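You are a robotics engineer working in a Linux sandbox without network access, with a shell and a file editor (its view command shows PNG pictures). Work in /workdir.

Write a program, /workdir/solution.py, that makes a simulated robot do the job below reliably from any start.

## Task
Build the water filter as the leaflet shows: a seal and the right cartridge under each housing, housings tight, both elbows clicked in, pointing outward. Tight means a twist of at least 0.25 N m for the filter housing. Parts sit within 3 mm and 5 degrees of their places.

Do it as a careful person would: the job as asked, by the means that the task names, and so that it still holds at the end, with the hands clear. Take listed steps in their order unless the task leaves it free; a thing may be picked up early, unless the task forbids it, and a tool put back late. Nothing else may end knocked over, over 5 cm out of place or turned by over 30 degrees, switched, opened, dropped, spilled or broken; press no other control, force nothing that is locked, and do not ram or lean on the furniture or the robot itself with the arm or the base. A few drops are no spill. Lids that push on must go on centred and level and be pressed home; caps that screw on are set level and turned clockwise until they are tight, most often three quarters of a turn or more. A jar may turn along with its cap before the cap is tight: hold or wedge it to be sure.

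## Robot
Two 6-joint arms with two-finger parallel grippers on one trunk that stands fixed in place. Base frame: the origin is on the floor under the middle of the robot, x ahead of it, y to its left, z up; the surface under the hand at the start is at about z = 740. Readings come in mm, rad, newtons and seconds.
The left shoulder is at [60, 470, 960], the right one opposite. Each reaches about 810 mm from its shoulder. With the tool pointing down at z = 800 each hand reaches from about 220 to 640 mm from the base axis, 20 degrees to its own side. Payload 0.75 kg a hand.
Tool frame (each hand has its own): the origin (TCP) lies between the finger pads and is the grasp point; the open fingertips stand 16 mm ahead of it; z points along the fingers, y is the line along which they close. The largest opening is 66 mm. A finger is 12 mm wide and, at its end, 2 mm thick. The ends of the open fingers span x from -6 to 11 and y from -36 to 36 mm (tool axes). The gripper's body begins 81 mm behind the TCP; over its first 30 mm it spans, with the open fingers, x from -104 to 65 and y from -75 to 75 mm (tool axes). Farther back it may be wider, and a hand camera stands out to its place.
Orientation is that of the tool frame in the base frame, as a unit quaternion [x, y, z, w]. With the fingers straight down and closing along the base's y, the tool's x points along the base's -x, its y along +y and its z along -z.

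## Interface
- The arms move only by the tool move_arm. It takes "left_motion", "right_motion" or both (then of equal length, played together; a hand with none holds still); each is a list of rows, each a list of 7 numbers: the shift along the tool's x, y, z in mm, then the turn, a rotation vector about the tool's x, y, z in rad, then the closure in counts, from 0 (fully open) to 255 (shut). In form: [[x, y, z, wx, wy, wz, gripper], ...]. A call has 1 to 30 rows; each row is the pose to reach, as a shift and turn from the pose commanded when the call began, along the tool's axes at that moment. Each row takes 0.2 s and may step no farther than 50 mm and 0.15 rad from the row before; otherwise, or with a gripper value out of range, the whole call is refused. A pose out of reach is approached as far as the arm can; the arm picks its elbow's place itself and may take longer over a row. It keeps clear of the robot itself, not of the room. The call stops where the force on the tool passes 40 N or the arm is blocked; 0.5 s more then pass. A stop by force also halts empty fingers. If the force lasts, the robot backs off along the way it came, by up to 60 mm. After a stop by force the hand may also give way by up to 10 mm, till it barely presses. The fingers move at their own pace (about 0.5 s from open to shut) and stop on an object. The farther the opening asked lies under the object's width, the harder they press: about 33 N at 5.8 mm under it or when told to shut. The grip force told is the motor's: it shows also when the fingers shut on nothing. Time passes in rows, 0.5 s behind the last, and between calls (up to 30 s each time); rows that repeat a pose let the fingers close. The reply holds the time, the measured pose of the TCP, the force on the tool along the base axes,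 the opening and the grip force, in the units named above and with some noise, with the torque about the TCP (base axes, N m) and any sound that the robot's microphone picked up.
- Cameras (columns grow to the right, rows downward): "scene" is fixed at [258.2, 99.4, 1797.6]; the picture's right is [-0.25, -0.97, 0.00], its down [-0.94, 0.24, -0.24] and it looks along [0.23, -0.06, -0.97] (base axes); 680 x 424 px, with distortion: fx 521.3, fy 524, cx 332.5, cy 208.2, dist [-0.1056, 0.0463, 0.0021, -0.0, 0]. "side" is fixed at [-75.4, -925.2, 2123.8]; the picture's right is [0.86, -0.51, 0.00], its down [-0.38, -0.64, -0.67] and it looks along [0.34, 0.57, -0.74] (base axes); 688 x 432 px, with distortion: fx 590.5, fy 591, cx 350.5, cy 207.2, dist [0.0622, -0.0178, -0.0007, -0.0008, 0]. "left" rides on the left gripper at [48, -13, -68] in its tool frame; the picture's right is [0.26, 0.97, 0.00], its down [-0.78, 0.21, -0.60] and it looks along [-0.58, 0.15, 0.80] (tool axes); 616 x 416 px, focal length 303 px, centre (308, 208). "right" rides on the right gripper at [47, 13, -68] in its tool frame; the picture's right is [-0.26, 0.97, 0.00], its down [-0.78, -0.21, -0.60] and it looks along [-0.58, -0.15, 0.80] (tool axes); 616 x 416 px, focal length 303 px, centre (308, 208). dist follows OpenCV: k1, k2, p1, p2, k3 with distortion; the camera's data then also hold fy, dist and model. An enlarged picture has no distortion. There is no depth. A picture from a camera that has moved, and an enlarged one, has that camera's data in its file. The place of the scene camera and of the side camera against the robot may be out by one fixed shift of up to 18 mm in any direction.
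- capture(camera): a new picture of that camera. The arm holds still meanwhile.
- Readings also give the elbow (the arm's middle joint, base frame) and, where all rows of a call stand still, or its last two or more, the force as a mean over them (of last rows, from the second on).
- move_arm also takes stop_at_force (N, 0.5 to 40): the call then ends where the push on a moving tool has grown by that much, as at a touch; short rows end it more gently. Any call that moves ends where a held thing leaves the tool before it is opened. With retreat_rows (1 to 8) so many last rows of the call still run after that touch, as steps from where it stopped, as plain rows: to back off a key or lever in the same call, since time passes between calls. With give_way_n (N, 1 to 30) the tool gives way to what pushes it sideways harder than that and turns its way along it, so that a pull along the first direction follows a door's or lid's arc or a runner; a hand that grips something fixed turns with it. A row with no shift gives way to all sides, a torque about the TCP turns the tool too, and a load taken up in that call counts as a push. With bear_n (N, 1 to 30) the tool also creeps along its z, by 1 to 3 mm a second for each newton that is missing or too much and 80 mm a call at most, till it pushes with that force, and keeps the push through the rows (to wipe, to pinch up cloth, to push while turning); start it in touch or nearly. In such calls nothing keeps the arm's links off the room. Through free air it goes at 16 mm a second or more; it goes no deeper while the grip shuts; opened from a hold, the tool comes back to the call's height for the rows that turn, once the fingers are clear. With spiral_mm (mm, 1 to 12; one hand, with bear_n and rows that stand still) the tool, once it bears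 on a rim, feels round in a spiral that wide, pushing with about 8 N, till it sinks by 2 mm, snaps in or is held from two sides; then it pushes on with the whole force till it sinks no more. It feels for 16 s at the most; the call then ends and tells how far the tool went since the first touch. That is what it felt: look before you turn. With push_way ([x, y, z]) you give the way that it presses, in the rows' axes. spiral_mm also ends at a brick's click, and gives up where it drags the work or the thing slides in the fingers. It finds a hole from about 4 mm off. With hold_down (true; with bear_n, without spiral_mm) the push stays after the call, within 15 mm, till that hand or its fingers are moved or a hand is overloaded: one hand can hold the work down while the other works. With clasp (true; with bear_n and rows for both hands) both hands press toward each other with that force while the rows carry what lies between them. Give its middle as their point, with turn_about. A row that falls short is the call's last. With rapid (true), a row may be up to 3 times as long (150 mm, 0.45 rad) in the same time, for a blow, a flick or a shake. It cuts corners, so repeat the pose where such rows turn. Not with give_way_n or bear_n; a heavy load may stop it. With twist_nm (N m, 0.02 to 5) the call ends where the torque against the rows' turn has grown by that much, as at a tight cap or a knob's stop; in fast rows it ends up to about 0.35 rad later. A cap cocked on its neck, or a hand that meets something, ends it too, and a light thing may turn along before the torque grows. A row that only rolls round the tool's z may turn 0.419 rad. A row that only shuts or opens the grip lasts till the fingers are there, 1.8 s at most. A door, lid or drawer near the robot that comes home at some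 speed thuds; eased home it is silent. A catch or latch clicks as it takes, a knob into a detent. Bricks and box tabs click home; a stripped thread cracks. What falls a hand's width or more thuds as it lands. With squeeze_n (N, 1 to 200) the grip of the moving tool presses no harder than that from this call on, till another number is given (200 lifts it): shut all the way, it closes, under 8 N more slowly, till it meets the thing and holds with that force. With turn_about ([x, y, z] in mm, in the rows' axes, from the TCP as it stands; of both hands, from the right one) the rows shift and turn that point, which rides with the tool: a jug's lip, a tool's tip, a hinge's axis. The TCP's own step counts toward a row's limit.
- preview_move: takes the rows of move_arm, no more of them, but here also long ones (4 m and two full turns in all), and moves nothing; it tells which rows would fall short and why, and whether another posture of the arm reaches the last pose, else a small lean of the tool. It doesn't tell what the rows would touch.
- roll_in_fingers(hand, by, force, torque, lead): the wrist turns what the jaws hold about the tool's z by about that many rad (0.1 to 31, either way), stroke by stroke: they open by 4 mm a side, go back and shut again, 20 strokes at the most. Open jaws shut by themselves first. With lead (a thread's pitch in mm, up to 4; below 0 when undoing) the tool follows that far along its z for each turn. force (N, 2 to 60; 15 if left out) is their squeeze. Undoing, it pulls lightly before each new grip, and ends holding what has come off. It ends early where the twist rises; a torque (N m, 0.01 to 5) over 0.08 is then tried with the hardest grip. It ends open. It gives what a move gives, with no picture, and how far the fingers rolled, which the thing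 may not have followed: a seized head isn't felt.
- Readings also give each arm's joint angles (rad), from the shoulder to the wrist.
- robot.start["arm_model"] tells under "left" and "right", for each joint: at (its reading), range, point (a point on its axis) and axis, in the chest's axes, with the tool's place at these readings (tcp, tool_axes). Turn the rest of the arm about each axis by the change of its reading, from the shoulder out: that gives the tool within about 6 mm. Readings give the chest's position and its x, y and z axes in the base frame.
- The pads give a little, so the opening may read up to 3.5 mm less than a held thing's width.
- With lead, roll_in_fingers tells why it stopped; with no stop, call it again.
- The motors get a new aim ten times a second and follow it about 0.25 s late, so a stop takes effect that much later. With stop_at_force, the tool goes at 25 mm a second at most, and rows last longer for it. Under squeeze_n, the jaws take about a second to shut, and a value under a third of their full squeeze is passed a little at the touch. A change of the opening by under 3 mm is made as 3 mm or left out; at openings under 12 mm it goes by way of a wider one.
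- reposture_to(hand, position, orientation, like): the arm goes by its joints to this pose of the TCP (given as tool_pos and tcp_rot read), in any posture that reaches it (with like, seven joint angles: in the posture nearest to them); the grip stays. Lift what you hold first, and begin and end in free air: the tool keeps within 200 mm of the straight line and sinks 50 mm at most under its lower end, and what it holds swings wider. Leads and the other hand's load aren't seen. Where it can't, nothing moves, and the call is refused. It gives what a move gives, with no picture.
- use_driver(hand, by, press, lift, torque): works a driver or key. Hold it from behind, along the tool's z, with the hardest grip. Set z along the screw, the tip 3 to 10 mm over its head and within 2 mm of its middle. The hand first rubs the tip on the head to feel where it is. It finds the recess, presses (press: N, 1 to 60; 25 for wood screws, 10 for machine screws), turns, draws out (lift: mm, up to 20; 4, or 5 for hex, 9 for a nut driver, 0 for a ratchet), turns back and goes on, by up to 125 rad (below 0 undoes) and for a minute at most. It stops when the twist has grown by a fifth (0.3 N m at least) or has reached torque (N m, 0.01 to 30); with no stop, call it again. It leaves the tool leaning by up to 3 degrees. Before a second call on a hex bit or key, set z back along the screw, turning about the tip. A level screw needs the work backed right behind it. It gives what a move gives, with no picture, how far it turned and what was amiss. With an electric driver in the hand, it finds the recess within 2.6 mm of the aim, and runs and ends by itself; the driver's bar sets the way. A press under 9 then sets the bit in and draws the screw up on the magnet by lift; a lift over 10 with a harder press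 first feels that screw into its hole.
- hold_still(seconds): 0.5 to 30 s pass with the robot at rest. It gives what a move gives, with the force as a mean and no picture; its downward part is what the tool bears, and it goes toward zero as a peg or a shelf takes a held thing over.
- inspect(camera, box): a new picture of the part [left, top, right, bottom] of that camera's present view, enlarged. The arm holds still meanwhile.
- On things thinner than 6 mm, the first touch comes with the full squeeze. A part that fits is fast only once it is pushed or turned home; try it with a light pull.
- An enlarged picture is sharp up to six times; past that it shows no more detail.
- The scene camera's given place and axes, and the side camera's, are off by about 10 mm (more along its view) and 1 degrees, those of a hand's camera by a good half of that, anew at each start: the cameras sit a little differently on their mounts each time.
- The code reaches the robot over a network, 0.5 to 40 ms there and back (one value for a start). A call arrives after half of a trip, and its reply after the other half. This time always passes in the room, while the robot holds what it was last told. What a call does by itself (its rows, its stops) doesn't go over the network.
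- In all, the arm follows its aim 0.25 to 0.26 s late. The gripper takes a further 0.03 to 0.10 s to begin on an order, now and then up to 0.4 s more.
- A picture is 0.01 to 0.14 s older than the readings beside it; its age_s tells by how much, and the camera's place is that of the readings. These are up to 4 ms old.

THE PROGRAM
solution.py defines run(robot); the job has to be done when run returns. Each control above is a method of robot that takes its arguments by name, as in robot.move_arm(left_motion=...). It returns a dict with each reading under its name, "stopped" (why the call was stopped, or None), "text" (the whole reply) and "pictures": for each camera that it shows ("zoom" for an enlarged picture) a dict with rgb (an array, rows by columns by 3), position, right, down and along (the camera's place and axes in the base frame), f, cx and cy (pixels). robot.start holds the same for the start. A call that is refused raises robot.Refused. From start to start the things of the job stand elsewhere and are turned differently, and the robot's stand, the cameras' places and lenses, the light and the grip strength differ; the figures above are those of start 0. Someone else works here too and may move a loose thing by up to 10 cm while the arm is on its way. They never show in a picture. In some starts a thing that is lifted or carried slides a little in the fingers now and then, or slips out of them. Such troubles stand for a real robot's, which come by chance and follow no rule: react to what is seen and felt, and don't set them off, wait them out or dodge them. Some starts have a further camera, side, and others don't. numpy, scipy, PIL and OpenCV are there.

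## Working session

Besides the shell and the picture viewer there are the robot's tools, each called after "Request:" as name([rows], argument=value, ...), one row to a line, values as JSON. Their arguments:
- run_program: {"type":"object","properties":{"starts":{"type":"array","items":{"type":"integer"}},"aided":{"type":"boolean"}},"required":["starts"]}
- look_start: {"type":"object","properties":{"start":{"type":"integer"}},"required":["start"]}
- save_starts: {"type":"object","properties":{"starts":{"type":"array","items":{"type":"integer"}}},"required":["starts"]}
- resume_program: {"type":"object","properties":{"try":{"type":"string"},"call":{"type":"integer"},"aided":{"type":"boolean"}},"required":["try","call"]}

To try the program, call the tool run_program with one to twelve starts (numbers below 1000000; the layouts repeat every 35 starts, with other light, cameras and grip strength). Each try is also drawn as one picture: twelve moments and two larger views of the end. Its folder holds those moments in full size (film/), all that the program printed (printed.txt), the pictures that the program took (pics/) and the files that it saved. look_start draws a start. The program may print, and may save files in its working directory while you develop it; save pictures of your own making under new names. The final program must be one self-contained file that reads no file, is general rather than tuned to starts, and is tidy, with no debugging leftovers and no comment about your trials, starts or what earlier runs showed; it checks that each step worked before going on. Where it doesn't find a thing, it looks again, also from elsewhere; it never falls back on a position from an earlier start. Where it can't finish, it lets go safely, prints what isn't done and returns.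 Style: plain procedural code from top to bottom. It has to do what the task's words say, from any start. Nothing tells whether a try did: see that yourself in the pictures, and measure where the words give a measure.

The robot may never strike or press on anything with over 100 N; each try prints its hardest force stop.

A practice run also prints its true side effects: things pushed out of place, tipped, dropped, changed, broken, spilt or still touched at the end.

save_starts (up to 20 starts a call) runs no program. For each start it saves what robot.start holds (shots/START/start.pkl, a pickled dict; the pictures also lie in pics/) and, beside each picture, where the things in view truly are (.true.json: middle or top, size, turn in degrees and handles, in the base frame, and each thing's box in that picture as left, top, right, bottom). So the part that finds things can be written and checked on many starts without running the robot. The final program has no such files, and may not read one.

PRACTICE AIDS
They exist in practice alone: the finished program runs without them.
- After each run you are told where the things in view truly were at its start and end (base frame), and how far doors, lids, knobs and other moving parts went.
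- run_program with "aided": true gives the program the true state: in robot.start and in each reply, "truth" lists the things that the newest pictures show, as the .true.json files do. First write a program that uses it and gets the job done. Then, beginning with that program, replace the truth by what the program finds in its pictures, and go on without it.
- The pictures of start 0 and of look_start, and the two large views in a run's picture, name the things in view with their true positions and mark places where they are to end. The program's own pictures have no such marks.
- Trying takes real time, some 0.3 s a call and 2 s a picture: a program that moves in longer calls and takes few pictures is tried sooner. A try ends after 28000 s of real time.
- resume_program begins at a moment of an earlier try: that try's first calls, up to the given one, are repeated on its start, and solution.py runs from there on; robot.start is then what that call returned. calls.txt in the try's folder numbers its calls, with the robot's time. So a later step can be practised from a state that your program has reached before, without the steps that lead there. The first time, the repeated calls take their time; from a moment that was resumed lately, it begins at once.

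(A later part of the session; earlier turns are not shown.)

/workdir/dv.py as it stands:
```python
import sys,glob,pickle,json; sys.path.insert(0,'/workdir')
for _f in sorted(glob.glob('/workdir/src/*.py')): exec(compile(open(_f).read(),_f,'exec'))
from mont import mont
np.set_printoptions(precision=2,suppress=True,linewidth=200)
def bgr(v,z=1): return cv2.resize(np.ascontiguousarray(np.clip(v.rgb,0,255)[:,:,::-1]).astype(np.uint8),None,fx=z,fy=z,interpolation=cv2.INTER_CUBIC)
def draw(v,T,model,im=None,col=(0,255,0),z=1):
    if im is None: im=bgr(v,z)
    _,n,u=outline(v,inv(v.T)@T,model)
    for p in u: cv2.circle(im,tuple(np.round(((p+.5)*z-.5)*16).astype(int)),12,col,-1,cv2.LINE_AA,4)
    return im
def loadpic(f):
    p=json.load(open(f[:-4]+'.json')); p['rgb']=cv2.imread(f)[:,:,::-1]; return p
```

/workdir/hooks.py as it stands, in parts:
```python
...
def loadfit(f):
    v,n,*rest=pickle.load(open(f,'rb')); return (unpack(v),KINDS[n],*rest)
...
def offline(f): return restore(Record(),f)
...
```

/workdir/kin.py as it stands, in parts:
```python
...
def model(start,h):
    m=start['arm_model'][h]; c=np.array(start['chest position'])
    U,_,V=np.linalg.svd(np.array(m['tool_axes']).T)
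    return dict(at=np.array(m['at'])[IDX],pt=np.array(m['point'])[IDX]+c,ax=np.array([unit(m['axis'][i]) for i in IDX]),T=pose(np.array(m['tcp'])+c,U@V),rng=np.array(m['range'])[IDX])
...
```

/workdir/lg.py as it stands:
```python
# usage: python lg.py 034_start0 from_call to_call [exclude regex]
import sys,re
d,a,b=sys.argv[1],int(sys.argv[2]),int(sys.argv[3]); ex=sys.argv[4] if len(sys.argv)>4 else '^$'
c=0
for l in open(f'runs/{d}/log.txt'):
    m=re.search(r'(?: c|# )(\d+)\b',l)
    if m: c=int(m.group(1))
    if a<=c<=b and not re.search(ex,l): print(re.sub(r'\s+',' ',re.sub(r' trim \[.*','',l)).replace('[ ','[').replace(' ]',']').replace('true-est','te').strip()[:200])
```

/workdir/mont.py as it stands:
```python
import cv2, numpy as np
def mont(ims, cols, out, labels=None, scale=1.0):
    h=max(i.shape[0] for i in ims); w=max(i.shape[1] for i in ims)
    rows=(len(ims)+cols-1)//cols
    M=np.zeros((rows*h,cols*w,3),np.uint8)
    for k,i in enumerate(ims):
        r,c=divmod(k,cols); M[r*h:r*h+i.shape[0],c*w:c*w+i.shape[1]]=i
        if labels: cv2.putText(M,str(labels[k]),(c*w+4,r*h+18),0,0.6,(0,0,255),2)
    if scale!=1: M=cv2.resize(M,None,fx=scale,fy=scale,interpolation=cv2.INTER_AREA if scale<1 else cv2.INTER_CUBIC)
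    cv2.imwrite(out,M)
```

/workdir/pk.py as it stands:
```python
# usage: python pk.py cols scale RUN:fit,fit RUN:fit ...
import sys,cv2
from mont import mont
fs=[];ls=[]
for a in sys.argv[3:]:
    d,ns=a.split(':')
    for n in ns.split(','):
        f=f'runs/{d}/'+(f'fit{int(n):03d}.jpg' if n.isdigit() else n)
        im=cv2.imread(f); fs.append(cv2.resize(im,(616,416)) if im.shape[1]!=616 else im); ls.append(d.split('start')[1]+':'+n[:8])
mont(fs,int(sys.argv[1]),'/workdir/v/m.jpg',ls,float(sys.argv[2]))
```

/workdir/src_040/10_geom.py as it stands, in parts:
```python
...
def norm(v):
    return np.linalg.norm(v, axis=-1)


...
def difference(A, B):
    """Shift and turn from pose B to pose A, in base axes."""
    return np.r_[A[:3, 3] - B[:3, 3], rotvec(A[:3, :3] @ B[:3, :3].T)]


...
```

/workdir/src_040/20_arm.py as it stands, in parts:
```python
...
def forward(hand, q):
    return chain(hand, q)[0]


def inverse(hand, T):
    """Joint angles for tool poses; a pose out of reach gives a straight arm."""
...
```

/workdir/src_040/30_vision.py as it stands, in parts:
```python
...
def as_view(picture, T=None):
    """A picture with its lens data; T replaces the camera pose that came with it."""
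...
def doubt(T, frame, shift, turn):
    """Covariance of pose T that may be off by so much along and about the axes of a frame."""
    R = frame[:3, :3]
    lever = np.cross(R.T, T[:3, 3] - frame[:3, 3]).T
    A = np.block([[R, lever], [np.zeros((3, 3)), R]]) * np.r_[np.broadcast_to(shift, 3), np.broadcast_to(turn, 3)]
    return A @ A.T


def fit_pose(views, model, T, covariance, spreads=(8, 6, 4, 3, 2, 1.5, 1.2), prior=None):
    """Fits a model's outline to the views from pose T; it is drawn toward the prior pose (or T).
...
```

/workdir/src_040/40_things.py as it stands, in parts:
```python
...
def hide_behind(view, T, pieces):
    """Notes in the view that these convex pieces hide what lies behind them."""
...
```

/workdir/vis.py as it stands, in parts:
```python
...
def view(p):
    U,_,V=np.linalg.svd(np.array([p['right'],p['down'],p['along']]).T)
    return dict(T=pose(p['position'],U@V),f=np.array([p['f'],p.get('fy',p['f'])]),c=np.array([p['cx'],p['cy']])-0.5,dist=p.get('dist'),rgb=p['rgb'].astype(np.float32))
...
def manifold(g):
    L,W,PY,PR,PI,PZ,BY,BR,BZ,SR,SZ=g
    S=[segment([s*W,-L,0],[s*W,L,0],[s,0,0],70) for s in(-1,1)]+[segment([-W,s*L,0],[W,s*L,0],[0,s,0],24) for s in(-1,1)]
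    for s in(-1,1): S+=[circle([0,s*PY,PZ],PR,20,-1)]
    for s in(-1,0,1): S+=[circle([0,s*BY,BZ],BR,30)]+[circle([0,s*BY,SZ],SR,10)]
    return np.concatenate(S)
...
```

View /workdir/runs/040_start28/film.png

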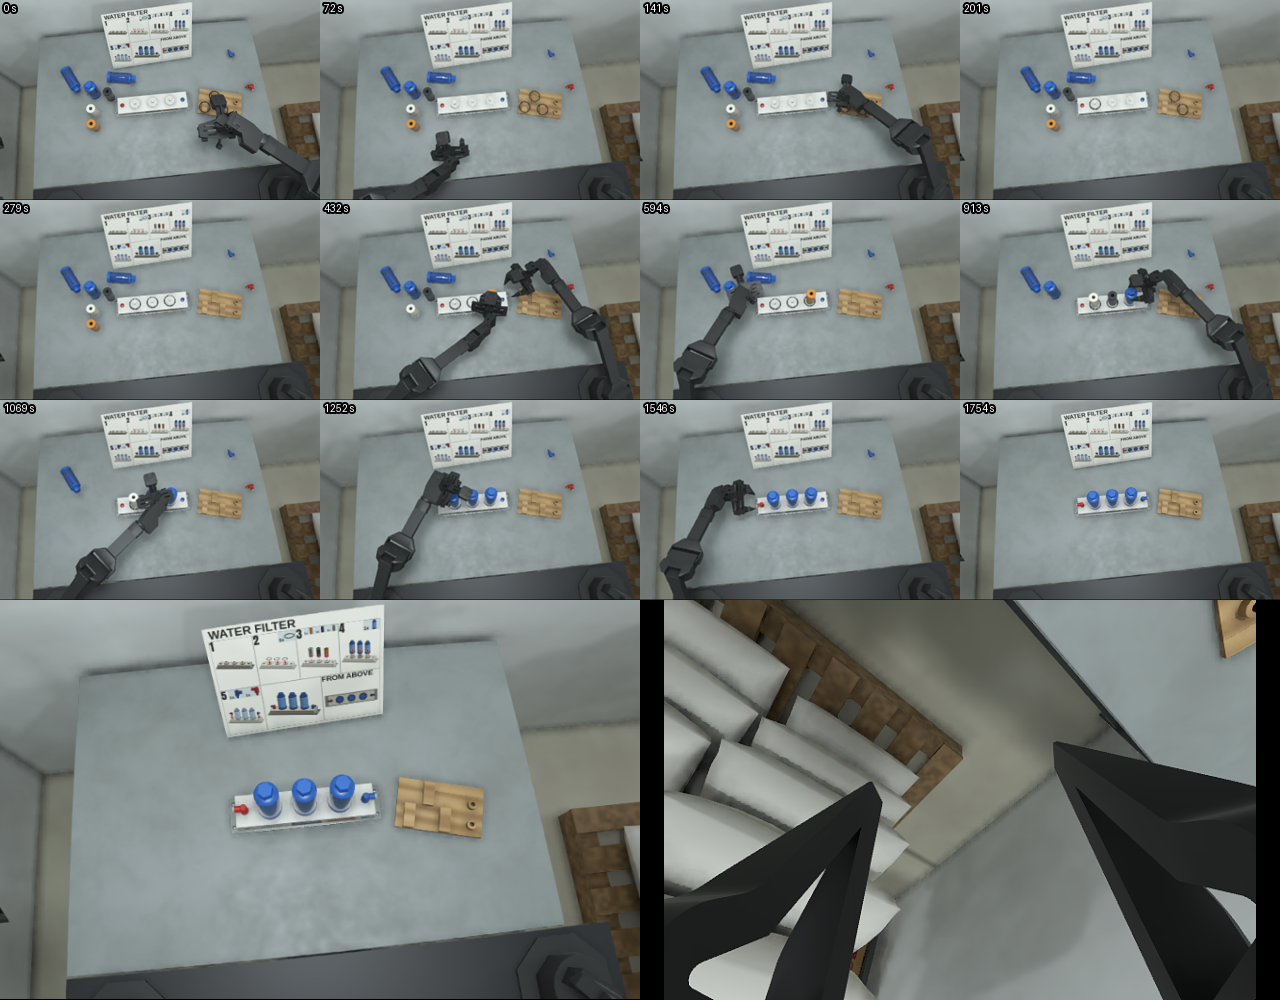

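```bash
cd /workdir && python lg.py 040_start27 482 504 | cut -c1-200 | head -40; echo ......; python lg.py 040_start27 570 645 | cut -c1-200 | head -70; sed -n 588,598p runs/040_start27/calls.txt | cut -c1-200
```

```text
ATTEMPT housing at the middle try 1 c482 t806 real 1188 waited 832
plan c482 housing [615. 306. 768.] lean 91 left tilt 70 w 55.2 roll False cost 2.0 to [485. -4. 791.] final True
fit43 c484 look_at share 0.99 n 96 moved [-1.7 0.5 0.7] [8.9 -4.5 0.3] lean 91.1 | te [-6. 4.4 0.7] tilt 90 yaw -176.0
glide c492 short -0.3 [0. -0.2 0.4 -0.1 -0. 0.1] F [0.6 1.7 1.6]
shut c493 -> 55.8 33.0
# 494 stopped in row 6 (left hand): the held thing left the tool []
pick c494 True
set_down c494 False
put_aside c497 None
search2 c502 [('housing', ([623.0, 305.0, 768.0], 0.75))]
ATTEMPT housing at the middle try 2 c502 t834 real 1219 waited 856
plan c502 housing [623. 305. 768.] lean 91 left tilt 70 w 55.2 roll True cost 3.2 to [485. -4. 791.] final True
fit44 c504 look_at share 0.95 n 104 moved [-0.7 1.7 0.8] [7.1 -2.7 0.1] lean 90.0 | te [-7.5 3.8 0.] tilt 90 yaw 66.0
......
shut c571 -> 57.3 20.1
stroke c572 120 of 120 False [1.3 1. 110.6] [0.15, -0.17, 0.17] [-14.4, 9.5, 1.9]
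shut c575 -> 57.3 20.0
stroke c576 120 of 120 False [1.3 1. 109.6] [0.19, -0.07, 0.16] [-12.2, 9.0, 1.4]
shut c579 -> 57.3 19.8
stroke c580 120 of 120 False [1.5 1. 108.4] [0.11, -0.1, 0.13] [-13.2, 9.3, 0.7]
shut c583 -> 57.3 19.0
# 584 stopped in row 20 (left hand): the torque grew by the amount asked []
stroke c584 106 of 120 True [0.4 -0.8 106.7] [0.22, 0.07, -0.18] [8.2, -4.5, 3.3]
shut c587 -> 56.7 33.1
nip c590 0.85 [8.4 -18.8 -0.2 0.32 0.11 0.85]
# 592 stopped in row 6 (left hand): the force on the tool passed its limit at 40 N (the readings are from after the stop) []
screw_on c592 True
look_out c593 left True [-184. -14. 69.]
fit48 c594 fit_at_seat share 0.93 n 130 moved [-0.3 0.5 -0.3] [-0.1 -0.1 29.3] lean 0.1 | te [-4.8 3.2 0.3] tilt 0 yaw -177.0
fasten c594 True
ATTEMPT housing at the inlet end try 1 c599 t1042 real 1426 waited 1058
plan c599 housing [622. 458. 768.] lean 91 left tilt 110 w 55.2 roll False cost 7.7 to [278. 4. 770.] final False
fit49 c601 look_at share 0.32 n 22 moved [-0.4 4. 0.3] [-3.7 -1.4 -0.3] lean 90.8 | te [-8.5 2.2 0.7] tilt 90 yaw 52.0
look_out c602 left True [6. 51. 191.]
look_out c604 left True [-50. -180. 74.]
fit50 c605 anyhow share 0.65 n 154 at [620.7 459. 767.1] par 83 lean 91.5 hd -115.9 | te [-12.3 -8.1 2.] tilt 90 yaw -77.0
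study c605 housing True [622. 458. 768.]
pick c605 False
ATTEMPT housing at the inlet end try 2 c610 t1061 real 1446 waited 1074
plan c610 housing [621. 459. 767.] lean 92 left tilt 100 w 55.2 roll False cost 8.5 to [278. 4. 770.] final False
fit51 c612 look_at share 0.65 n 60 moved [-0.4 -8.5 -1.] [12.1 4.5 -7.6] lean 92.4 | te [-12.2 1.1 3.1] tilt 90 yaw -77.0
glide c619 short 0.7 [0.3 0.4 -0.7 0.1 0.1 0.1] F [-9.7 0.1 2.4]
shut c620 -> 55.5 33.3
pick c621 True
glide c630 short 1.2 [-0.2 1.9 -1.2 0.5 0. -0.1] F [0.7 -0.1 3.2]
lower c630 True
set_down c630 True
fit52 c634 look_at share 0.44 n 41 moved [-2.5 -2. -0.5] [-0.1 -0.2 0.5] lean 91.2 | te [-5.7 0.7 0.6] tilt 90 yaw -29.0
look_out c635 left True [4. -75. 186.]
look_out c637 left True [120. 106. 120.]
fit53 c638 anyhow share 0.86 n 213 at [306.7 53.5 769.] par 68 lean 90.5 hd 152.8 | te [-4.7 3.3 -1.] tilt 90 yaw -29.0
study c638 housing True [310. 58. 768.]
ATTEMPT housing at the inlet end try 3 c643 t1109 real 1492 waited 1115
plan c643 housing [307. 53. 769.] lean 90 left tilt 60 w 55.2 roll False cost 2.5 to [486. 81. 791.] final True
fit54 c645 look_at share 0.89 n 101 moved [-0.1 -0. 0.1] [1.1 1.8 -0.2] lean 90.4 | te [-4.6 3.4 -1.] tilt 90 yaw -29.0
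588 1028.1 s move_arm
589 1029.5 s move_arm
590 1030.8 s move_arm
591 1032.2 s move_arm
592 1033.9 s move_arm
593 1035.5 s move_arm
594 1035.5 s inspect
595 1041.8 s move_arm
596 1041.8 s inspect
597 1041.9 s inspect
598 1041.9 s inspect
```

```bash
cd /workdir && python lg.py 040_start29 296 580 'shut|glide' | cut -c1-180 | head -110
```

```text
ATTEMPT housing at the outlet end try 1 c296 t489 real 833 waited 491
plan c296 housing [586. 121. 767.] lean 91 left tilt 60 w 55.2 roll True cost 3.0 to [470. 23. 791.] final True
fit25 c298 look_at share 0.79 n 104 moved [-1.8 -3. 2.6] [-1.5 16.6 -1.1] lean 91.0 | te [12.4 -5.7 -0.9] tilt 90 yaw 127.0
pick c310 True
look_out c313 right True [-8. -240. 95.]
fit26 c314 look_at_load share 0.95 n 94 moved [-2.7 -0.6 -2.2] [0.1 0.7 0.1] lean 1.5 | te [9.2 -7.8 0.7] tilt 1 yaw -165.0
fit27 c319 look_at_load share 0.98 n 102 moved [0.4 0.1 0.3] [0. -0.2 1.8] lean 0.4 | te [9.3 -8.6 0.2] tilt 0 yaw -165.0
fit28 c329 look_at_load share 0.86 n 95 moved [0.2 -0. 1.] [0. -0.2 6.3] lean 0.1 | te [9.2 -8.3 0.2] tilt 0 yaw -166.0
lower c336 True
set_down c336 True
stroke c337 41 of 66 False [0.3 -0.1 103.2] [0.26, -0.05, 0.16] [-1.8, -1.3, 1.8]
plan_stroke ('left', 25, np.False_, 23)
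# 351 stopped in row 8 (left hand): the torque grew by the amount asked []
stroke c351 41 of 132 True [0.5 0.4 117.2] [0.14, 0.0, -0.13] [-6.6, 9.7, -3.5]
nip c361 0.27 [8.3 -10.5 3.4 -0.19 0.02 0.26]
stroke c365 131 of 132 False [1.2 0.3 110.9] [-0.25, -0.03, 0.35] [-9.0, 3.2, -2.5]
stroke c369 131 of 132 True [1.9 3.7 108.8] [-0.15, -0.24, 0.42] [-9.4, 2.3, -0.9]
nip c379 0.22 [7.9 -11.4 2.5 0.17 0.15 0.2]
stroke c383 130 of 132 False [1.3 2.4 109.] [0.09, -0.08, 0.36] [-8.4, 2.2, -3.5]
stroke c387 131 of 132 False [1.6 1.2 106.7] [0.09, 0.05, 0.31] [-8.4, 3.7, -1.6]
stroke c391 131 of 132 True [1.6 1.8 106.5] [-0.16, -0.29, 0.38] [-9.3, 2.5, -0.9]
nip c401 0.27 [8.4 -10.8 2.7 -0.28 -0.04 0.25]
stroke c405 131 of 132 False [2.1 1.6 106.2] [-0.24, -0.34, 0.35] [-9.9, 3.6, -1.4]
# 409 stopped in row 21 (left hand): the torque grew by the amount asked []
stroke c409 114 of 132 True [0.4 8.9 105.3] [0.16, 0.1, -0.51] [10.6, -6.7, 4.5]
nip c414 0.84 [9.2 -14.9 0.5 0.17 0.04 0.84]
screw_on c416 True
look_out c417 left True [-168. -89. 71.]
fit29 c418 fit_at_seat share 0.87 n 123 moved [1.3 -2.1 3.4] [-0.4 -0.4 -2.7] lean 0.6 | te [8.5 -6.3 -3.4] tilt 0 yaw -167.0
fasten c418 False
ATTEMPT housing at the outlet end try 2 c424 t725 real 1081 waited 734
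plan_stroke ('left', 25, np.False_, 23)
# 433 stopped in row 2 (left hand): the torque grew by the amount asked []
stroke c433 1 of 132 True [3. -2.2 113.3] [-0.03, 0.0, -0.51] [-10.3, 15.9, -4.5]
nip c438 0.8 [12.1 -17.5 1.9 0.29 0.22 0.8]
screw_on c440 True
look_out c441 left True [-164. -91. 72.]
fit30 c442 fit_at_seat share 0.82 n 114 moved [1.3 -2.2 3.3] [-0.4 -0.4 -1.5] lean 0.6 | te [8.5 -6.2 -3.3] tilt 0 yaw -167.0
fasten c442 False
plan c442 housing [564. 342. 768.] lean 91 left tilt 50 w 55.2 roll False cost 2.3 to [470. 23. 791.] final True
fit31 c444 look_at share 0.90 n 95 moved [0.1 -1.1 0.8] [-1.2 21. -0.1] lean 91.0 | te [14. -7.7 0.4] tilt 90 yaw 124.0
pick c453 True
look_out c457 right True [-102. -217. 94.]
fit32 c458 look_at_load share 0.97 n 107 moved [0.5 0.1 -2.8] [0.6 0.2 17.2] lean 1.1 | te [8.6 -9. 0.9] tilt 1 yaw 171.0
fit33 c468 look_at_load share 0.97 n 97 moved [0.1 0.2 0.3] [0.3 -0. -2.4] lean 0.1 | te [8.5 -9.1 -0.2] tilt 1 yaw 171.0
lower c471 False
look_out c474 right True [-290. -103. 122.]
fit34 c475 look_at_load share 0.91 n 96 moved [-1.1 0.8 0.6] [1.1 2.4 2.5] lean 3.4 | te [8.4 -9.2 0.1] tilt 2 yaw 173.0
fit35 c485 look_at_load share 0.86 n 75 moved [0.3 0.1 -0.6] [0. -0.4 -0.3] lean 0.4 | te [7.6 -8.6 0.4] tilt 1 yaw 173.0
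lower c488 False
look_out c491 right True [-102. -217. 95.]
fit36 c492 look_at_load share 0.96 n 107 moved [-1.9 0.6 1.] [0.4 0.9 -3.7] lean 1.6 | te [9.3 -8.9 -0.3] tilt 1 yaw 177.0
fit37 c500 look_at_load share 0.97 n 103 moved [-0.1 0.3 0.1] [0.4 0.3 7.6] lean 0.4 | te [8.3 -9.2 -0.2] tilt 1 yaw 176.0
lower c503 False
look_out c506 right True [61. -195. 151.]
fit38 c507 look_at_load share 0.84 n 37 moved [-3.7 0.3 0.7] [-0.3 1. -5.2] lean 1.8 | te [10.9 -9.1 -0.3] tilt 3 yaw 178.0
fit39 c517 look_at_load share 0.88 n 43 moved [0.7 -0.6 -4.3] [-0.6 -1. -0.7] lean 1.4 | te [10. -7.9 4.1] tilt 1 yaw 178.0
lower c520 False
look_out c523 right True [-102. -216. 96.]
fit40 c524 look_at_load share 0.89 n 98 moved [0.2 0.1 4.2] [1.2 4.1 -4.8] lean 4.6 | te [9. -9.4 0.3] tilt 5 yaw 175.0
fit41 c531 look_at_load share 0.95 n 97 moved [0.2 -0.1 0.5] [-0.1 -0.2 7.6] lean 0.1 | te [8.6 -8.6 -0.2] tilt 0 yaw 175.0
lower c534 False
set_down c535 False
lower c547 True
set_down c547 True
put_aside c550 None
ATTEMPT housing at the outlet end try 3 c555 t902 real 1297 waited 942
plan_stroke ('left', 25, np.False_, 23)
# 564 stopped in row 2 (left hand): the torque grew by the amount asked []
stroke c564 2 of 132 True [1.6 -1.2 115.7] [0.1, 0.1, -0.5] [-10.0, 16.2, -3.6]
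nip c569 0.86 [11.8 -18.9 1.8 0.5 0.13 0.86]
screw_on c571 True
look_out c572 left True [-185. -21. 74.]
fit42 c573 fit_at_seat share 0.82 n 115 moved [0. 0.8 0.1] [-0.3 0.5 21.1] lean 0.6 | te [9.7 -9.2 -0.1] tilt 0 yaw -168.0
fasten c573 True
ATTEMPT housing at the middle try 1 c578 t934 real 1332 waited 974
plan c578 housing [294. -93. 808.] lean 1 left tilt 10 w 55.2 roll False cost 3.1 to [469. 108. 791.] final True
board moved [0.1 -4.7 0. -0. -0. -0.3]
fit43 c580 look_at share 0.79 n 96 moved [-0.1 2.3 -0.3] [0. -0.2 2.2] lean 0.7 | te [9.4 -6.6 -3.] tilt 0 yaw 78.0
```

```bash
cd /workdir && cat trc.py; cat hooks.py | head -150; python trc.py 040_start27 584 594 | cut -c1-200
```

```text
from hooks import *
np.set_printoptions(precision=1,suppress=True,linewidth=200)
tr=pickle.load(open(f'runs/{sys.argv[1]}/trace.pkl','rb')); p=None
for t in tr:
    if int(sys.argv[2])<=t[0]<=int(sys.argv[3]):
        print(t[0],'err',t[3][:3],'F',t[6][:3],'way',t[4].astype(int)[[1,2,4]],'trim',t[5][[1,2,4]]*1e3,'aim-read',(t[8]-t[7])[[1,2,4]]*1e3,'dq',None if p is None else (t[7]-p)[[1,2,4]]*1e3); p=t[7]
np.set_printoptions(precision=2); print(p)
"""dev instrumentation: logs calls, draws fits; save/restore job state for resume_program"""
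from dv import *
import dv,time,os
N=dict(calls=0,pic=0,sv=0); LIMIT=[2200]; TRUTH=[None]; T0=time.time(); VERB=[False]; JOB=[None]
def L(*a):
    with open('log.txt','a') as f: print(*a,file=f)
def tilt(T): return np.degrees(lean(T))
class Proxy:
    def __init__(s,r): s.r=r; s.start=r.start; s.Refused=r.Refused; s.t=0; s.wait=0
    def __getattr__(s,n):
        f=getattr(s.r,n)
        def g(**k):
            N['calls']+=1; assert N['calls']<LIMIT[0]
            t0=time.time()
            try: r=f(**k)
            except s.Refused as e: L('   # REFUSED',N['calls'],e); raise
            s.wait+=time.time()-t0; s.t=r.get('time_s',s.t); s.last=r
            if r.get('truth'): TRUTH[0]=r['truth']
            if n in('move_arm','hold_still'):
                extra=[l for l in r['text'].split('\n') if not l.startswith(('left_','right_','chest','time_s')) and l.strip() and 'joints allow' not in l]
                extra=[l for l in extra if l!=r['stopped'] and not l.startswith('stops so')]
                if extra or r['stopped']: L('   #',N['calls'],(r['stopped'] or '').split(';')[0],extra)
            return r
        return g
def near_truth(kind,T):
    if not TRUTH[0]: return ''
    c={'seal':[0,0,2],'housing':[0,0,71]}.get(kind.name,[8,0,6.15] if 'elbow' in kind.name else [0,0,51]); p=apply(T,c)
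    tt=[t for t in TRUTH[0] if kind.name in t['name']]
    if not tt: return ''
    t=min(tt,key=lambda t:norm(np.array(t['centre'])-p)); return f"| true-est {(np.array(t['centre'])-p).round(1)} tilt {t['tilt']} yaw {t['yaw']}"
def wrapf(name,after,before=None):
    f=getattr(dv,name)
    def g(*a,**k):
        if before: before(*a,**k)
        r=f(*a,**k); after(r,*a,**k); return r
    setattr(dv,name,g)
def pack(view): return Record(**{**vars(view),'rgb':cv2.imencode('.png',np.clip(view.rgb,0,255).astype(np.uint8))[1],'channels':{},'hidden':None if view.hidden is None else cv2.imencode('.png',np.clip(view.hidden*6,0,65000).astype(np.uint16))[1]})
def unpack(v): return Record(**{**vars(v),'rgb':cv2.imdecode(v.rgb,-1).astype(np.float32),'channels':{},'hidden':None if v.hidden is None else cv2.imdecode(v.hidden,-1).astype(np.float32)/6})
def loadfit(f):
    v,n,*rest=pickle.load(open(f,'rb')); return (unpack(v),KINDS[n],*rest)
def _fit(r,view,kind,poses,moves,prior,cov):
    N['pic']+=1; im=draw(view,prior,kind.model,col=(0,0,255)); im=draw(view,r.T,kind.model,im)
    cv2.putText(im,f"c{N['calls']} {kind.name} {r.share:.2f} {r.count}",(120,16),0,.55,(0,255,255),2); cv2.imwrite(f"fit{N['pic']:03d}.jpg",im)
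    pickle.dump((pack(view),kind.name,poses,moves,prior,cov,r,sys._getframe(2).f_code.co_name,near_truth(kind,r.T)),open(f"fit{N['pic']:03d}.pkl",'wb'))
    d=difference(r.T,prior); L(f"  fit{N['pic']} c{N['calls']} {sys._getframe(2).f_code.co_name} share {r.share:.2f} n {r.count} moved",(apply(r.T,kind.middle)-apply(prior,kind.middle)).round(1),np.degrees(d[3:]).round(1),'lean %.1f'%tilt(r.T),'hd %.1f'%np.degrees(heading(r.T[:3,0])) if kind in ELBOWS else '',near_truth(kind,r.T))
TRACE=[]
def _any(r,views,kind,centre,*a):
    N['pic']+=1; im=np.hstack([cv2.resize(draw(v,r.T,kind.model),(616,416)) for v in views]); cv2.imwrite(f"fit{N['pic']:03d}.jpg",cv2.resize(im,(924,312)))
    pickle.dump(([pack(v) for v in views],kind.name,centre,r),open(f"any{N['pic']:03d}.pkl",'wb'))
    L(f"  fit{N['pic']} c{N['calls']} anyhow share {r.share:.2f} n {r.count} at",apply(r.T,kind.middle).round(1),'par %.0f'%np.degrees(np.arccos(unit(views[0].T[:3,3]-centre)@unit(views[1].T[:3,3]-centre))),'lean %.1f'%tilt(r.T),'hd %.1f'%np.degrees(heading(r.T[:3,0])),near_truth(kind,r.T))
def _presearch(job,view,*a):
    N['missing']=[t for t in job.fixtures[1:]+job.parts if t.T is None]
def _search(r,job,view,*a):
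    if not N['missing']: return
    N['sv']+=1; view.hidden=None; im=bgr(view)
    for t in job.fixtures+job.parts:
        if t.T is not None: draw(view,t.T,t.kind.model,im,(0,0,255) if any(t is m for m in N['missing']) else (0,255,0))
    cv2.imwrite(f"sv{N['sv']:02d}.jpg",im); pickle.dump(pack(view),open(f"sv{N['sv']:02d}.pkl",'wb'))
    L(f"search{N['sv']} c{N['calls']}",[(t.kind.name,None if t.T is None else (middle(t).round().tolist(),round(float(likeness(view,t.kind,t.T)),2))) for t in N['missing']])
def install():
    wrapf('make_job',lambda r,*a:JOB.__setitem__(0,r))
    wrapf('fit_near',_fit); wrapf('search',_search,_presearch)
    wrapf('glide',lambda r,job,arm,s,goal,*a,**k:L(f"  glide c{N['calls']} short %.1f"%r,(difference(goal,tool(arm))*[1,1,1,57,57,57]).round(1),'F',arm.wrench[:3],*(['STALL clear %.1f'%clearance(obstacles(job),*arm_balls(arm,joints(arm)))] if r>3.5 else [])))
    wrapf('correct',lambda r,arm,e:VERB[0] and L("      err",e*[1,1,1,57,57,57],arm.way))
    wrapf('set_opening',lambda r,job,arm,w,**k:w==0 and L(f"  shut c{N['calls']} ->",arm.width,job.robot.last[arm.hand+'_grasp_force']))
    wrapf('travel',lambda r,job,arm,g:r or (L('  TRAVEL FAILED',arm.hand,joints(arm),g),setattr(job,'dbg',(arm.hand,g)),save(job,f"tf{N['calls']}")))
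    wrapf('plan',lambda r,job,t,g:L(f" plan c{N['calls']}",t.kind.name,middle(t).round(),'lean %.0f'%tilt(t.T),r and f"{r.arm.hand} tilt {np.degrees(np.arccos(-r.grasp.T[2,2])):.0f} w {r.grasp.width} roll {r.grasp.T[2,0]>0} cost {r.cost:.1f} to {r.goal.T[:3,3].round()} final {r.goal.final}"))
    wrapf('plan_shift',lambda r,job,t:L(f" SHIFT c{N['calls']}",r and f"{r.arm.hand} tilt {180-tilt(t.T@r.grasp.T):.0f} w {r.grasp.width} cost {r.cost:.1f} to {r.goal.T[:3,3].round()}"))
    wrapf('look_out',lambda r,job,arm,tg,*a,**k:L(f"  look_out c{N['calls']} {arm.hand}",r,((tool(arm)@arm.mount)[:3,3]-tg).round()))
    wrapf('stroke',lambda r,job,arm,h,n:L(f"  stroke c{N['calls']} {np.degrees(r[0]):.0f} of {6*(n-1)}",r[1],(tool(arm)[:3,3]-h.T[:3,3]).round(1),job.robot.last[arm.hand+'_wrist_torque'],job.robot.last[arm.hand+'_wrist_force']))
    wrapf('nip_up',lambda r,job,arm,h:L(f"  nip c{N['calls']}",r,arm.wrench))
    wrapf('plan_stroke',lambda r,*a:L(' plan_stroke',r and (r[0].hand,round(180-tilt(r[1])),r[1][2,0]>0,r[2])))
    wrapf('plan_swivel',lambda r,job,e,seat:L(' plan_swivel err %.1f'%np.degrees(off_aim(e,seat)),r and (r.arm.hand,round(180-tilt(r.grasp.T)),r.grasp.width,bool(r.grasp.T[2,0]>0),round(np.degrees(r.turn)))))
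    wrapf('is_loose',lambda r,job,arm:L(f"  is_loose c{N['calls']}",r,round(tool(arm)[2,3]-N['z'],1),job.robot.last[arm.hand+'_wrist_force']),lambda job,arm:N.__setitem__('z',tool(arm)[2,3]))
    wrapf('bear',lambda r,job,arm,f:L(f"  bear c{N['calls']}",f[2],r,arm.wrench,(tool(arm)@arm.hold)[:3,3].round(1),'hd %.1f'%np.degrees(heading((tool(arm)@arm.hold)[:3,0])),arm.width,near_truth(arm.held.kind,tool(arm)@arm.hold)))
    wrapf('fit_anyhow',_any); wrapf('study',lambda r,job,t,c:L(f" study c{N['calls']} {t.kind.name}",r,c.round()))
    wrapf('look_at_board',lambda r,job,v:job.fixtures[2].T is not None and norm(job.fixtures[2].T[:3,3]-N['bd'][:3,3])>1.5 and L('  board moved',(difference(job.fixtures[2].T,N['bd'])*[1,1,1,57,57,57]).round(1)),lambda job,v:N.__setitem__('bd',job.fixtures[2].T))
    wrapf('correct',lambda r,arm,e:TRACE.append((N['calls'],arm.hand,sys._getframe(2).f_back.f_code.co_name,e,arm.way.copy(),arm.trim.copy(),arm.wrench.copy(),arm.read.copy(),inverse(arm.hand,arm.aim))))
    wrapf('is_gone',lambda r,job,v,t:r and L('  GONE',t.kind.name,middle(t).round()))
    wrapf('calibrate_arm',lambda r,job,arm:L(f"calibrate c{N['calls']} {arm.hand}",r,'mount %.2f'%arm.mount_share,(arm.offsets*1e3).round(),job.manifold.T[:3,3].round(1),sum(s.hand==arm.hand for s in job.sightings)))
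    for n in ('screw_on','pick','set_down','lower','put_aside','press_home','pull_out','click_in','look_around','fasten'):
        wrapf(n,lambda r,*a,n=n:L(f" {n} c{N['calls']}",r))
    def pre(job,steps,step):
        L(f"ATTEMPT {step.name} try {step.tries} c{N['calls']} t{job.robot.t:.0f} real {time.time()-T0:.0f} waited {job.robot.wait:.0f}"); job.steps=steps; save(job,f"a{N['calls']}",False)
    wrapf('attempt',lambda *a:None,pre)
KINDS={k.name:k for k in PARTS+[BASE,BOARD,LEAFLET]}
def save(job,tag,say=True):
    r,job.robot=job.robot,None; things=job.parts+job.fixtures+getattr(job,'steps',[])
    for t in things: t.kind=t.kind.name
    kept=[t.failed for t in job.parts]
    for t in job.parts: t.failed=[Record(arm=m.arm,grasp=m.grasp) for m in t.failed]
    pickle.dump(job,open(f'state_{tag}.pkl','wb')); job.robot=r
    if not os.path.exists('start.pkl'): pickle.dump(r.start,open('start.pkl','wb'))
    for t in things: t.kind=KINDS[t.kind]
    for t,k in zip(job.parts,kept): t.failed=k
    if say: L(f"== state {tag} at call {N['calls']}")
def restore(robot,f):
    job=pickle.load(open(f,'rb'))
    job,start=job if isinstance(job,tuple) else (job,pickle.load(open(os.path.dirname(f)+'/start.pkl','rb')))
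    job.robot=robot; robot.start=start
    for t in job.parts+job.fixtures+getattr(job,'steps',[]): t.kind=KINDS[t.kind]
    for t in job.parts+job.fixtures:
        for k,v in vars(make_thing(None)).items(): vars(t).setdefault(k,v)
        if isinstance(t.failed,dict): t.failed=[]
    return job
def offline(f): return restore(Record(),f)
def main(robot):
    robot=Proxy(robot)
    try: dv.run(robot)
    finally: pickle.dump(TRACE,open('trace.pkl','wb')); L(f"END c{N['calls']} t{robot.t:.0f} real {time.time()-T0:.0f} waited {robot.wait:.0f} cpu {time.process_time():.0f}")
None
```

```bash
cd /workdir && python pk.py 3 1.0 040_start29:29,30,42
```

```text
(no output)
```

View /workdir/v/m.jpg

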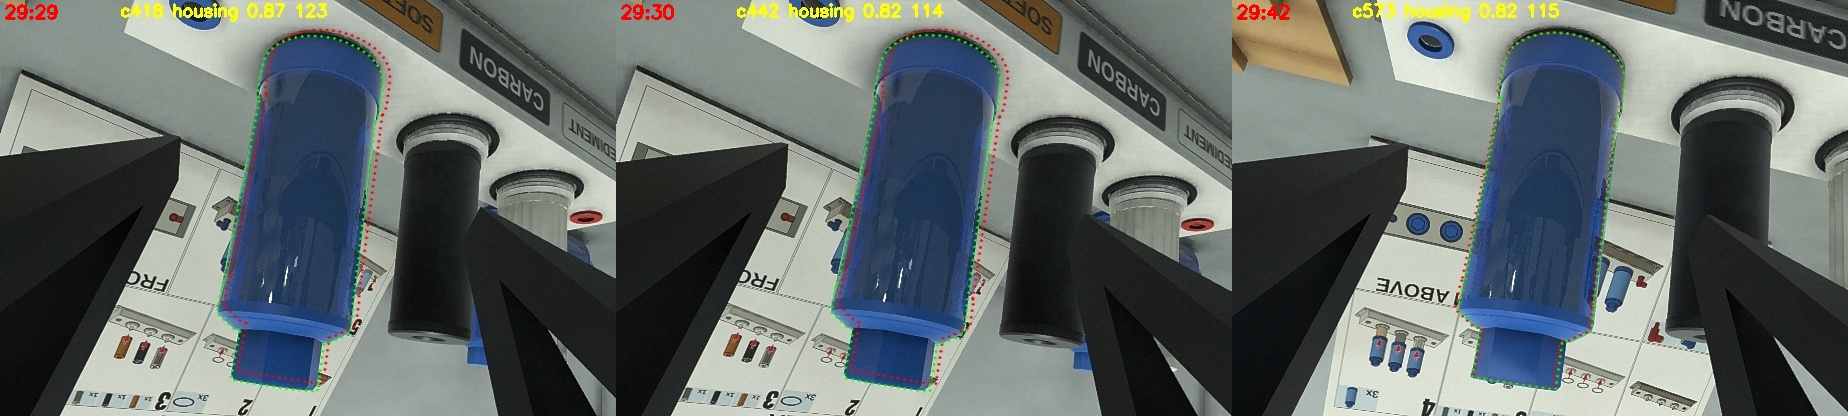

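```bash
cd /workdir && cat > dbg17.py <<'EOF'
from hooks import *
np.set_printoptions(precision=2,suppress=True,linewidth=200)
job=offline('runs/040_start29/state_a424.pkl')
ims=[]
for n in (29,30,42):
    view,kind,poses,moves,prior,cov,r,*_=loadfit(f'runs/040_start29/fit{n:03d}.pkl')
    T=job.manifold.T
    hide_behind(view,prior,kind.model.pieces)
    fit=fit_pose([view],MANIFOLD,T,doubt(T,view.T,0.5,0.004),(2,1.5,1.2))
    print(n,fit.share,fit.count,difference(fit.T,T),view.f, view.T[:3,3])
    ims.append(draw(view,T,MANIFOLD))
cv2.imwrite('v/m.jpg',np.hstack(ims))
EOF
python dbg17.py; cat dv.py; ls runs/040_start29/pics | wc -l; ls runs/040_start29/pics | sed -n '100,140p' | tr '\n' ' '
```

```text
29 0.4661016949152542 55 [ 0.12 -0.22 -0.09  0.    0.   -0.  ] [457.5 457.5] [302.37 -66.1  923.41]
30 0.47413793103448276 55 [ 0.18 -0.29 -0.12  0.    0.   -0.  ] [453.4 453.4] [306.12 -67.69 924.76]
42 0.7446808510638298 70 [ 0.14 -0.09 -0.08 -0.    0.   -0.  ] [454.2 454.2] [285.13   2.41 925.47]
import sys,glob,pickle,json; sys.path.insert(0,'/workdir')
for _f in sorted(glob.glob('/workdir/src/*.py')): exec(compile(open(_f).read(),_f,'exec'))
from mont import mont
np.set_printoptions(precision=2,suppress=True,linewidth=200)
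def bgr(v,z=1): return cv2.resize(np.ascontiguousarray(np.clip(v.rgb,0,255)[:,:,::-1]).astype(np.uint8),None,fx=z,fy=z,interpolation=cv2.INTER_CUBIC)
def draw(v,T,model,im=None,col=(0,255,0),z=1):
    if im is None: im=bgr(v,z)
    _,n,u=outline(v,inv(v.T)@T,model)
    for p in u: cv2.circle(im,tuple(np.round(((p+.5)*z-.5)*16).astype(int)),12,col,-1,cv2.LINE_AA,4)
    return im
def loadpic(f):
    p=json.load(open(f[:-4]+'.json')); p['rgb']=cv2.imread(f)[:,:,::-1]; return p
344
1066_zoom.png 1068_right.json 1068_right.png 1084_zoom.json 1084_zoom.png 1095_zoom.json 1095_zoom.png 109_left.json 109_left.png 1111_right.json 1111_right.png 1132_right.json 1132_right.png 1134_zoom.json 1134_zoom.png 1136_right.json 1136_right.png 1160_right.json 1160_right.png 1184_right.json 1184_right.png 1187_zoom.json 1187_zoom.png 1188_zoom.json 1188_zoom.png 1189_zoom.json 1189_zoom.png 1190_zoom.json 1190_zoom.png 121_zoom.json 121_zoom.png 123_zoom.json 123_zoom.png 124_zoom.json 124_zoom.png 125_zoom.json 125_zoom.png 126_zoom.json 126_zoom.png 129_right.json 129_right.png 
```

View /workdir/v/m.jpg

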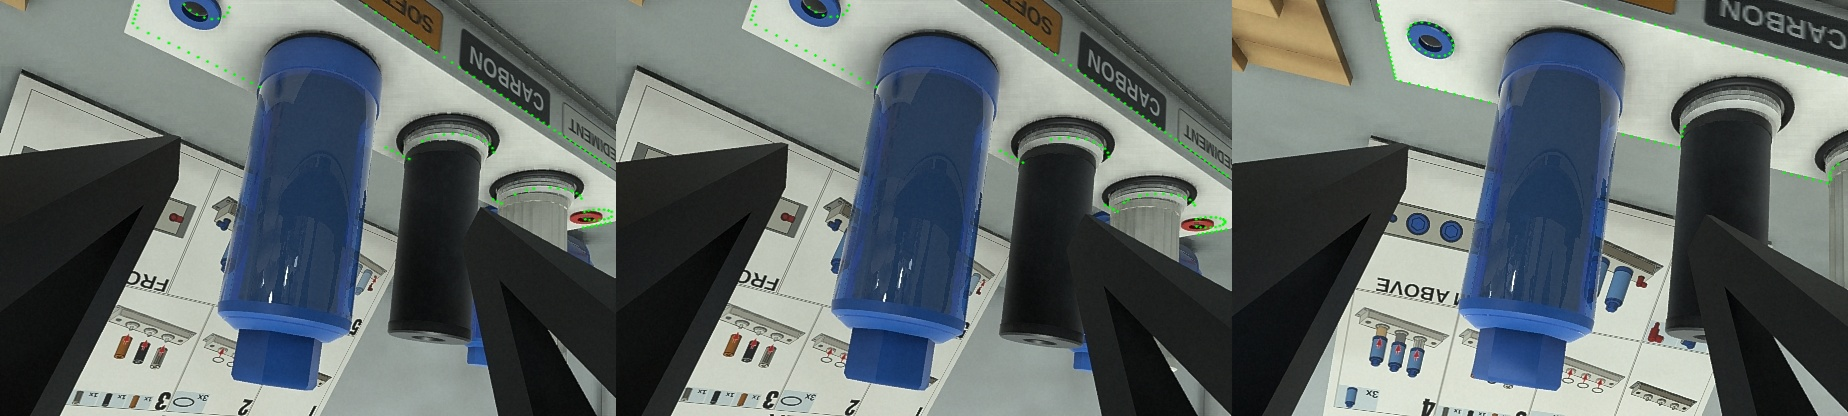

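```bash
cd /workdir && nproc && cat > mk_close.py <<'EOF'
from hooks import *
import hashlib
from multiprocessing import Pool
def one(run):
    job=offline(sorted(glob.glob(run+'/state_a*.pkl'))[0])
    pics={}
    for f in glob.glob(run+'/pics/*_zoom.png'):
        p=loadpic(f); pics[hashlib.md5(np.ascontiguousarray(p['rgb'][:3]).tobytes()).hexdigest()]=p
    out=[]
    for f in sorted(glob.glob(run+'/fit*.pkl')):
        view,kind,poses,moves,prior,cov,r,caller,tr=loadfit(f)
        p=pics.get(hashlib.md5(np.ascontiguousarray(view.rgb[:3].astype(np.uint8)).tobytes()).hexdigest())
        if p is None: continue
        C=as_view(p).T; best=None
        for arm in job.arms.values():
            q=inverse(arm.hand,C@inv(arm.nominal_mount)); T=forward(arm.hand,q+arm.offsets)@arm.mount
            e=norm(T[:3,3]-view.T[:3,3])
            if best is None or e<best[0]: best=(e,T,arm.hand)
        out.append((f,best[1],best[2],job.manifold.T,best[0]))
    return out
if __name__=='__main__':
    with Pool(4) as P: res=sum(P.map(one,sorted(glob.glob('runs/040_*')+glob.glob('runs/038_*'))),[])
    pickle.dump(res,open('close_set.pkl','wb')); e=np.array([r[4] for r in res]); print(len(res),np.percentile(e,[10,50,90,99,100]))
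EOF
time python mk_close.py
```

```text
2
791 [0.3  0.63 1.1  1.52 1.91]
real	0m25.861s
user	0m42.175s
sys	0m3.650s
```

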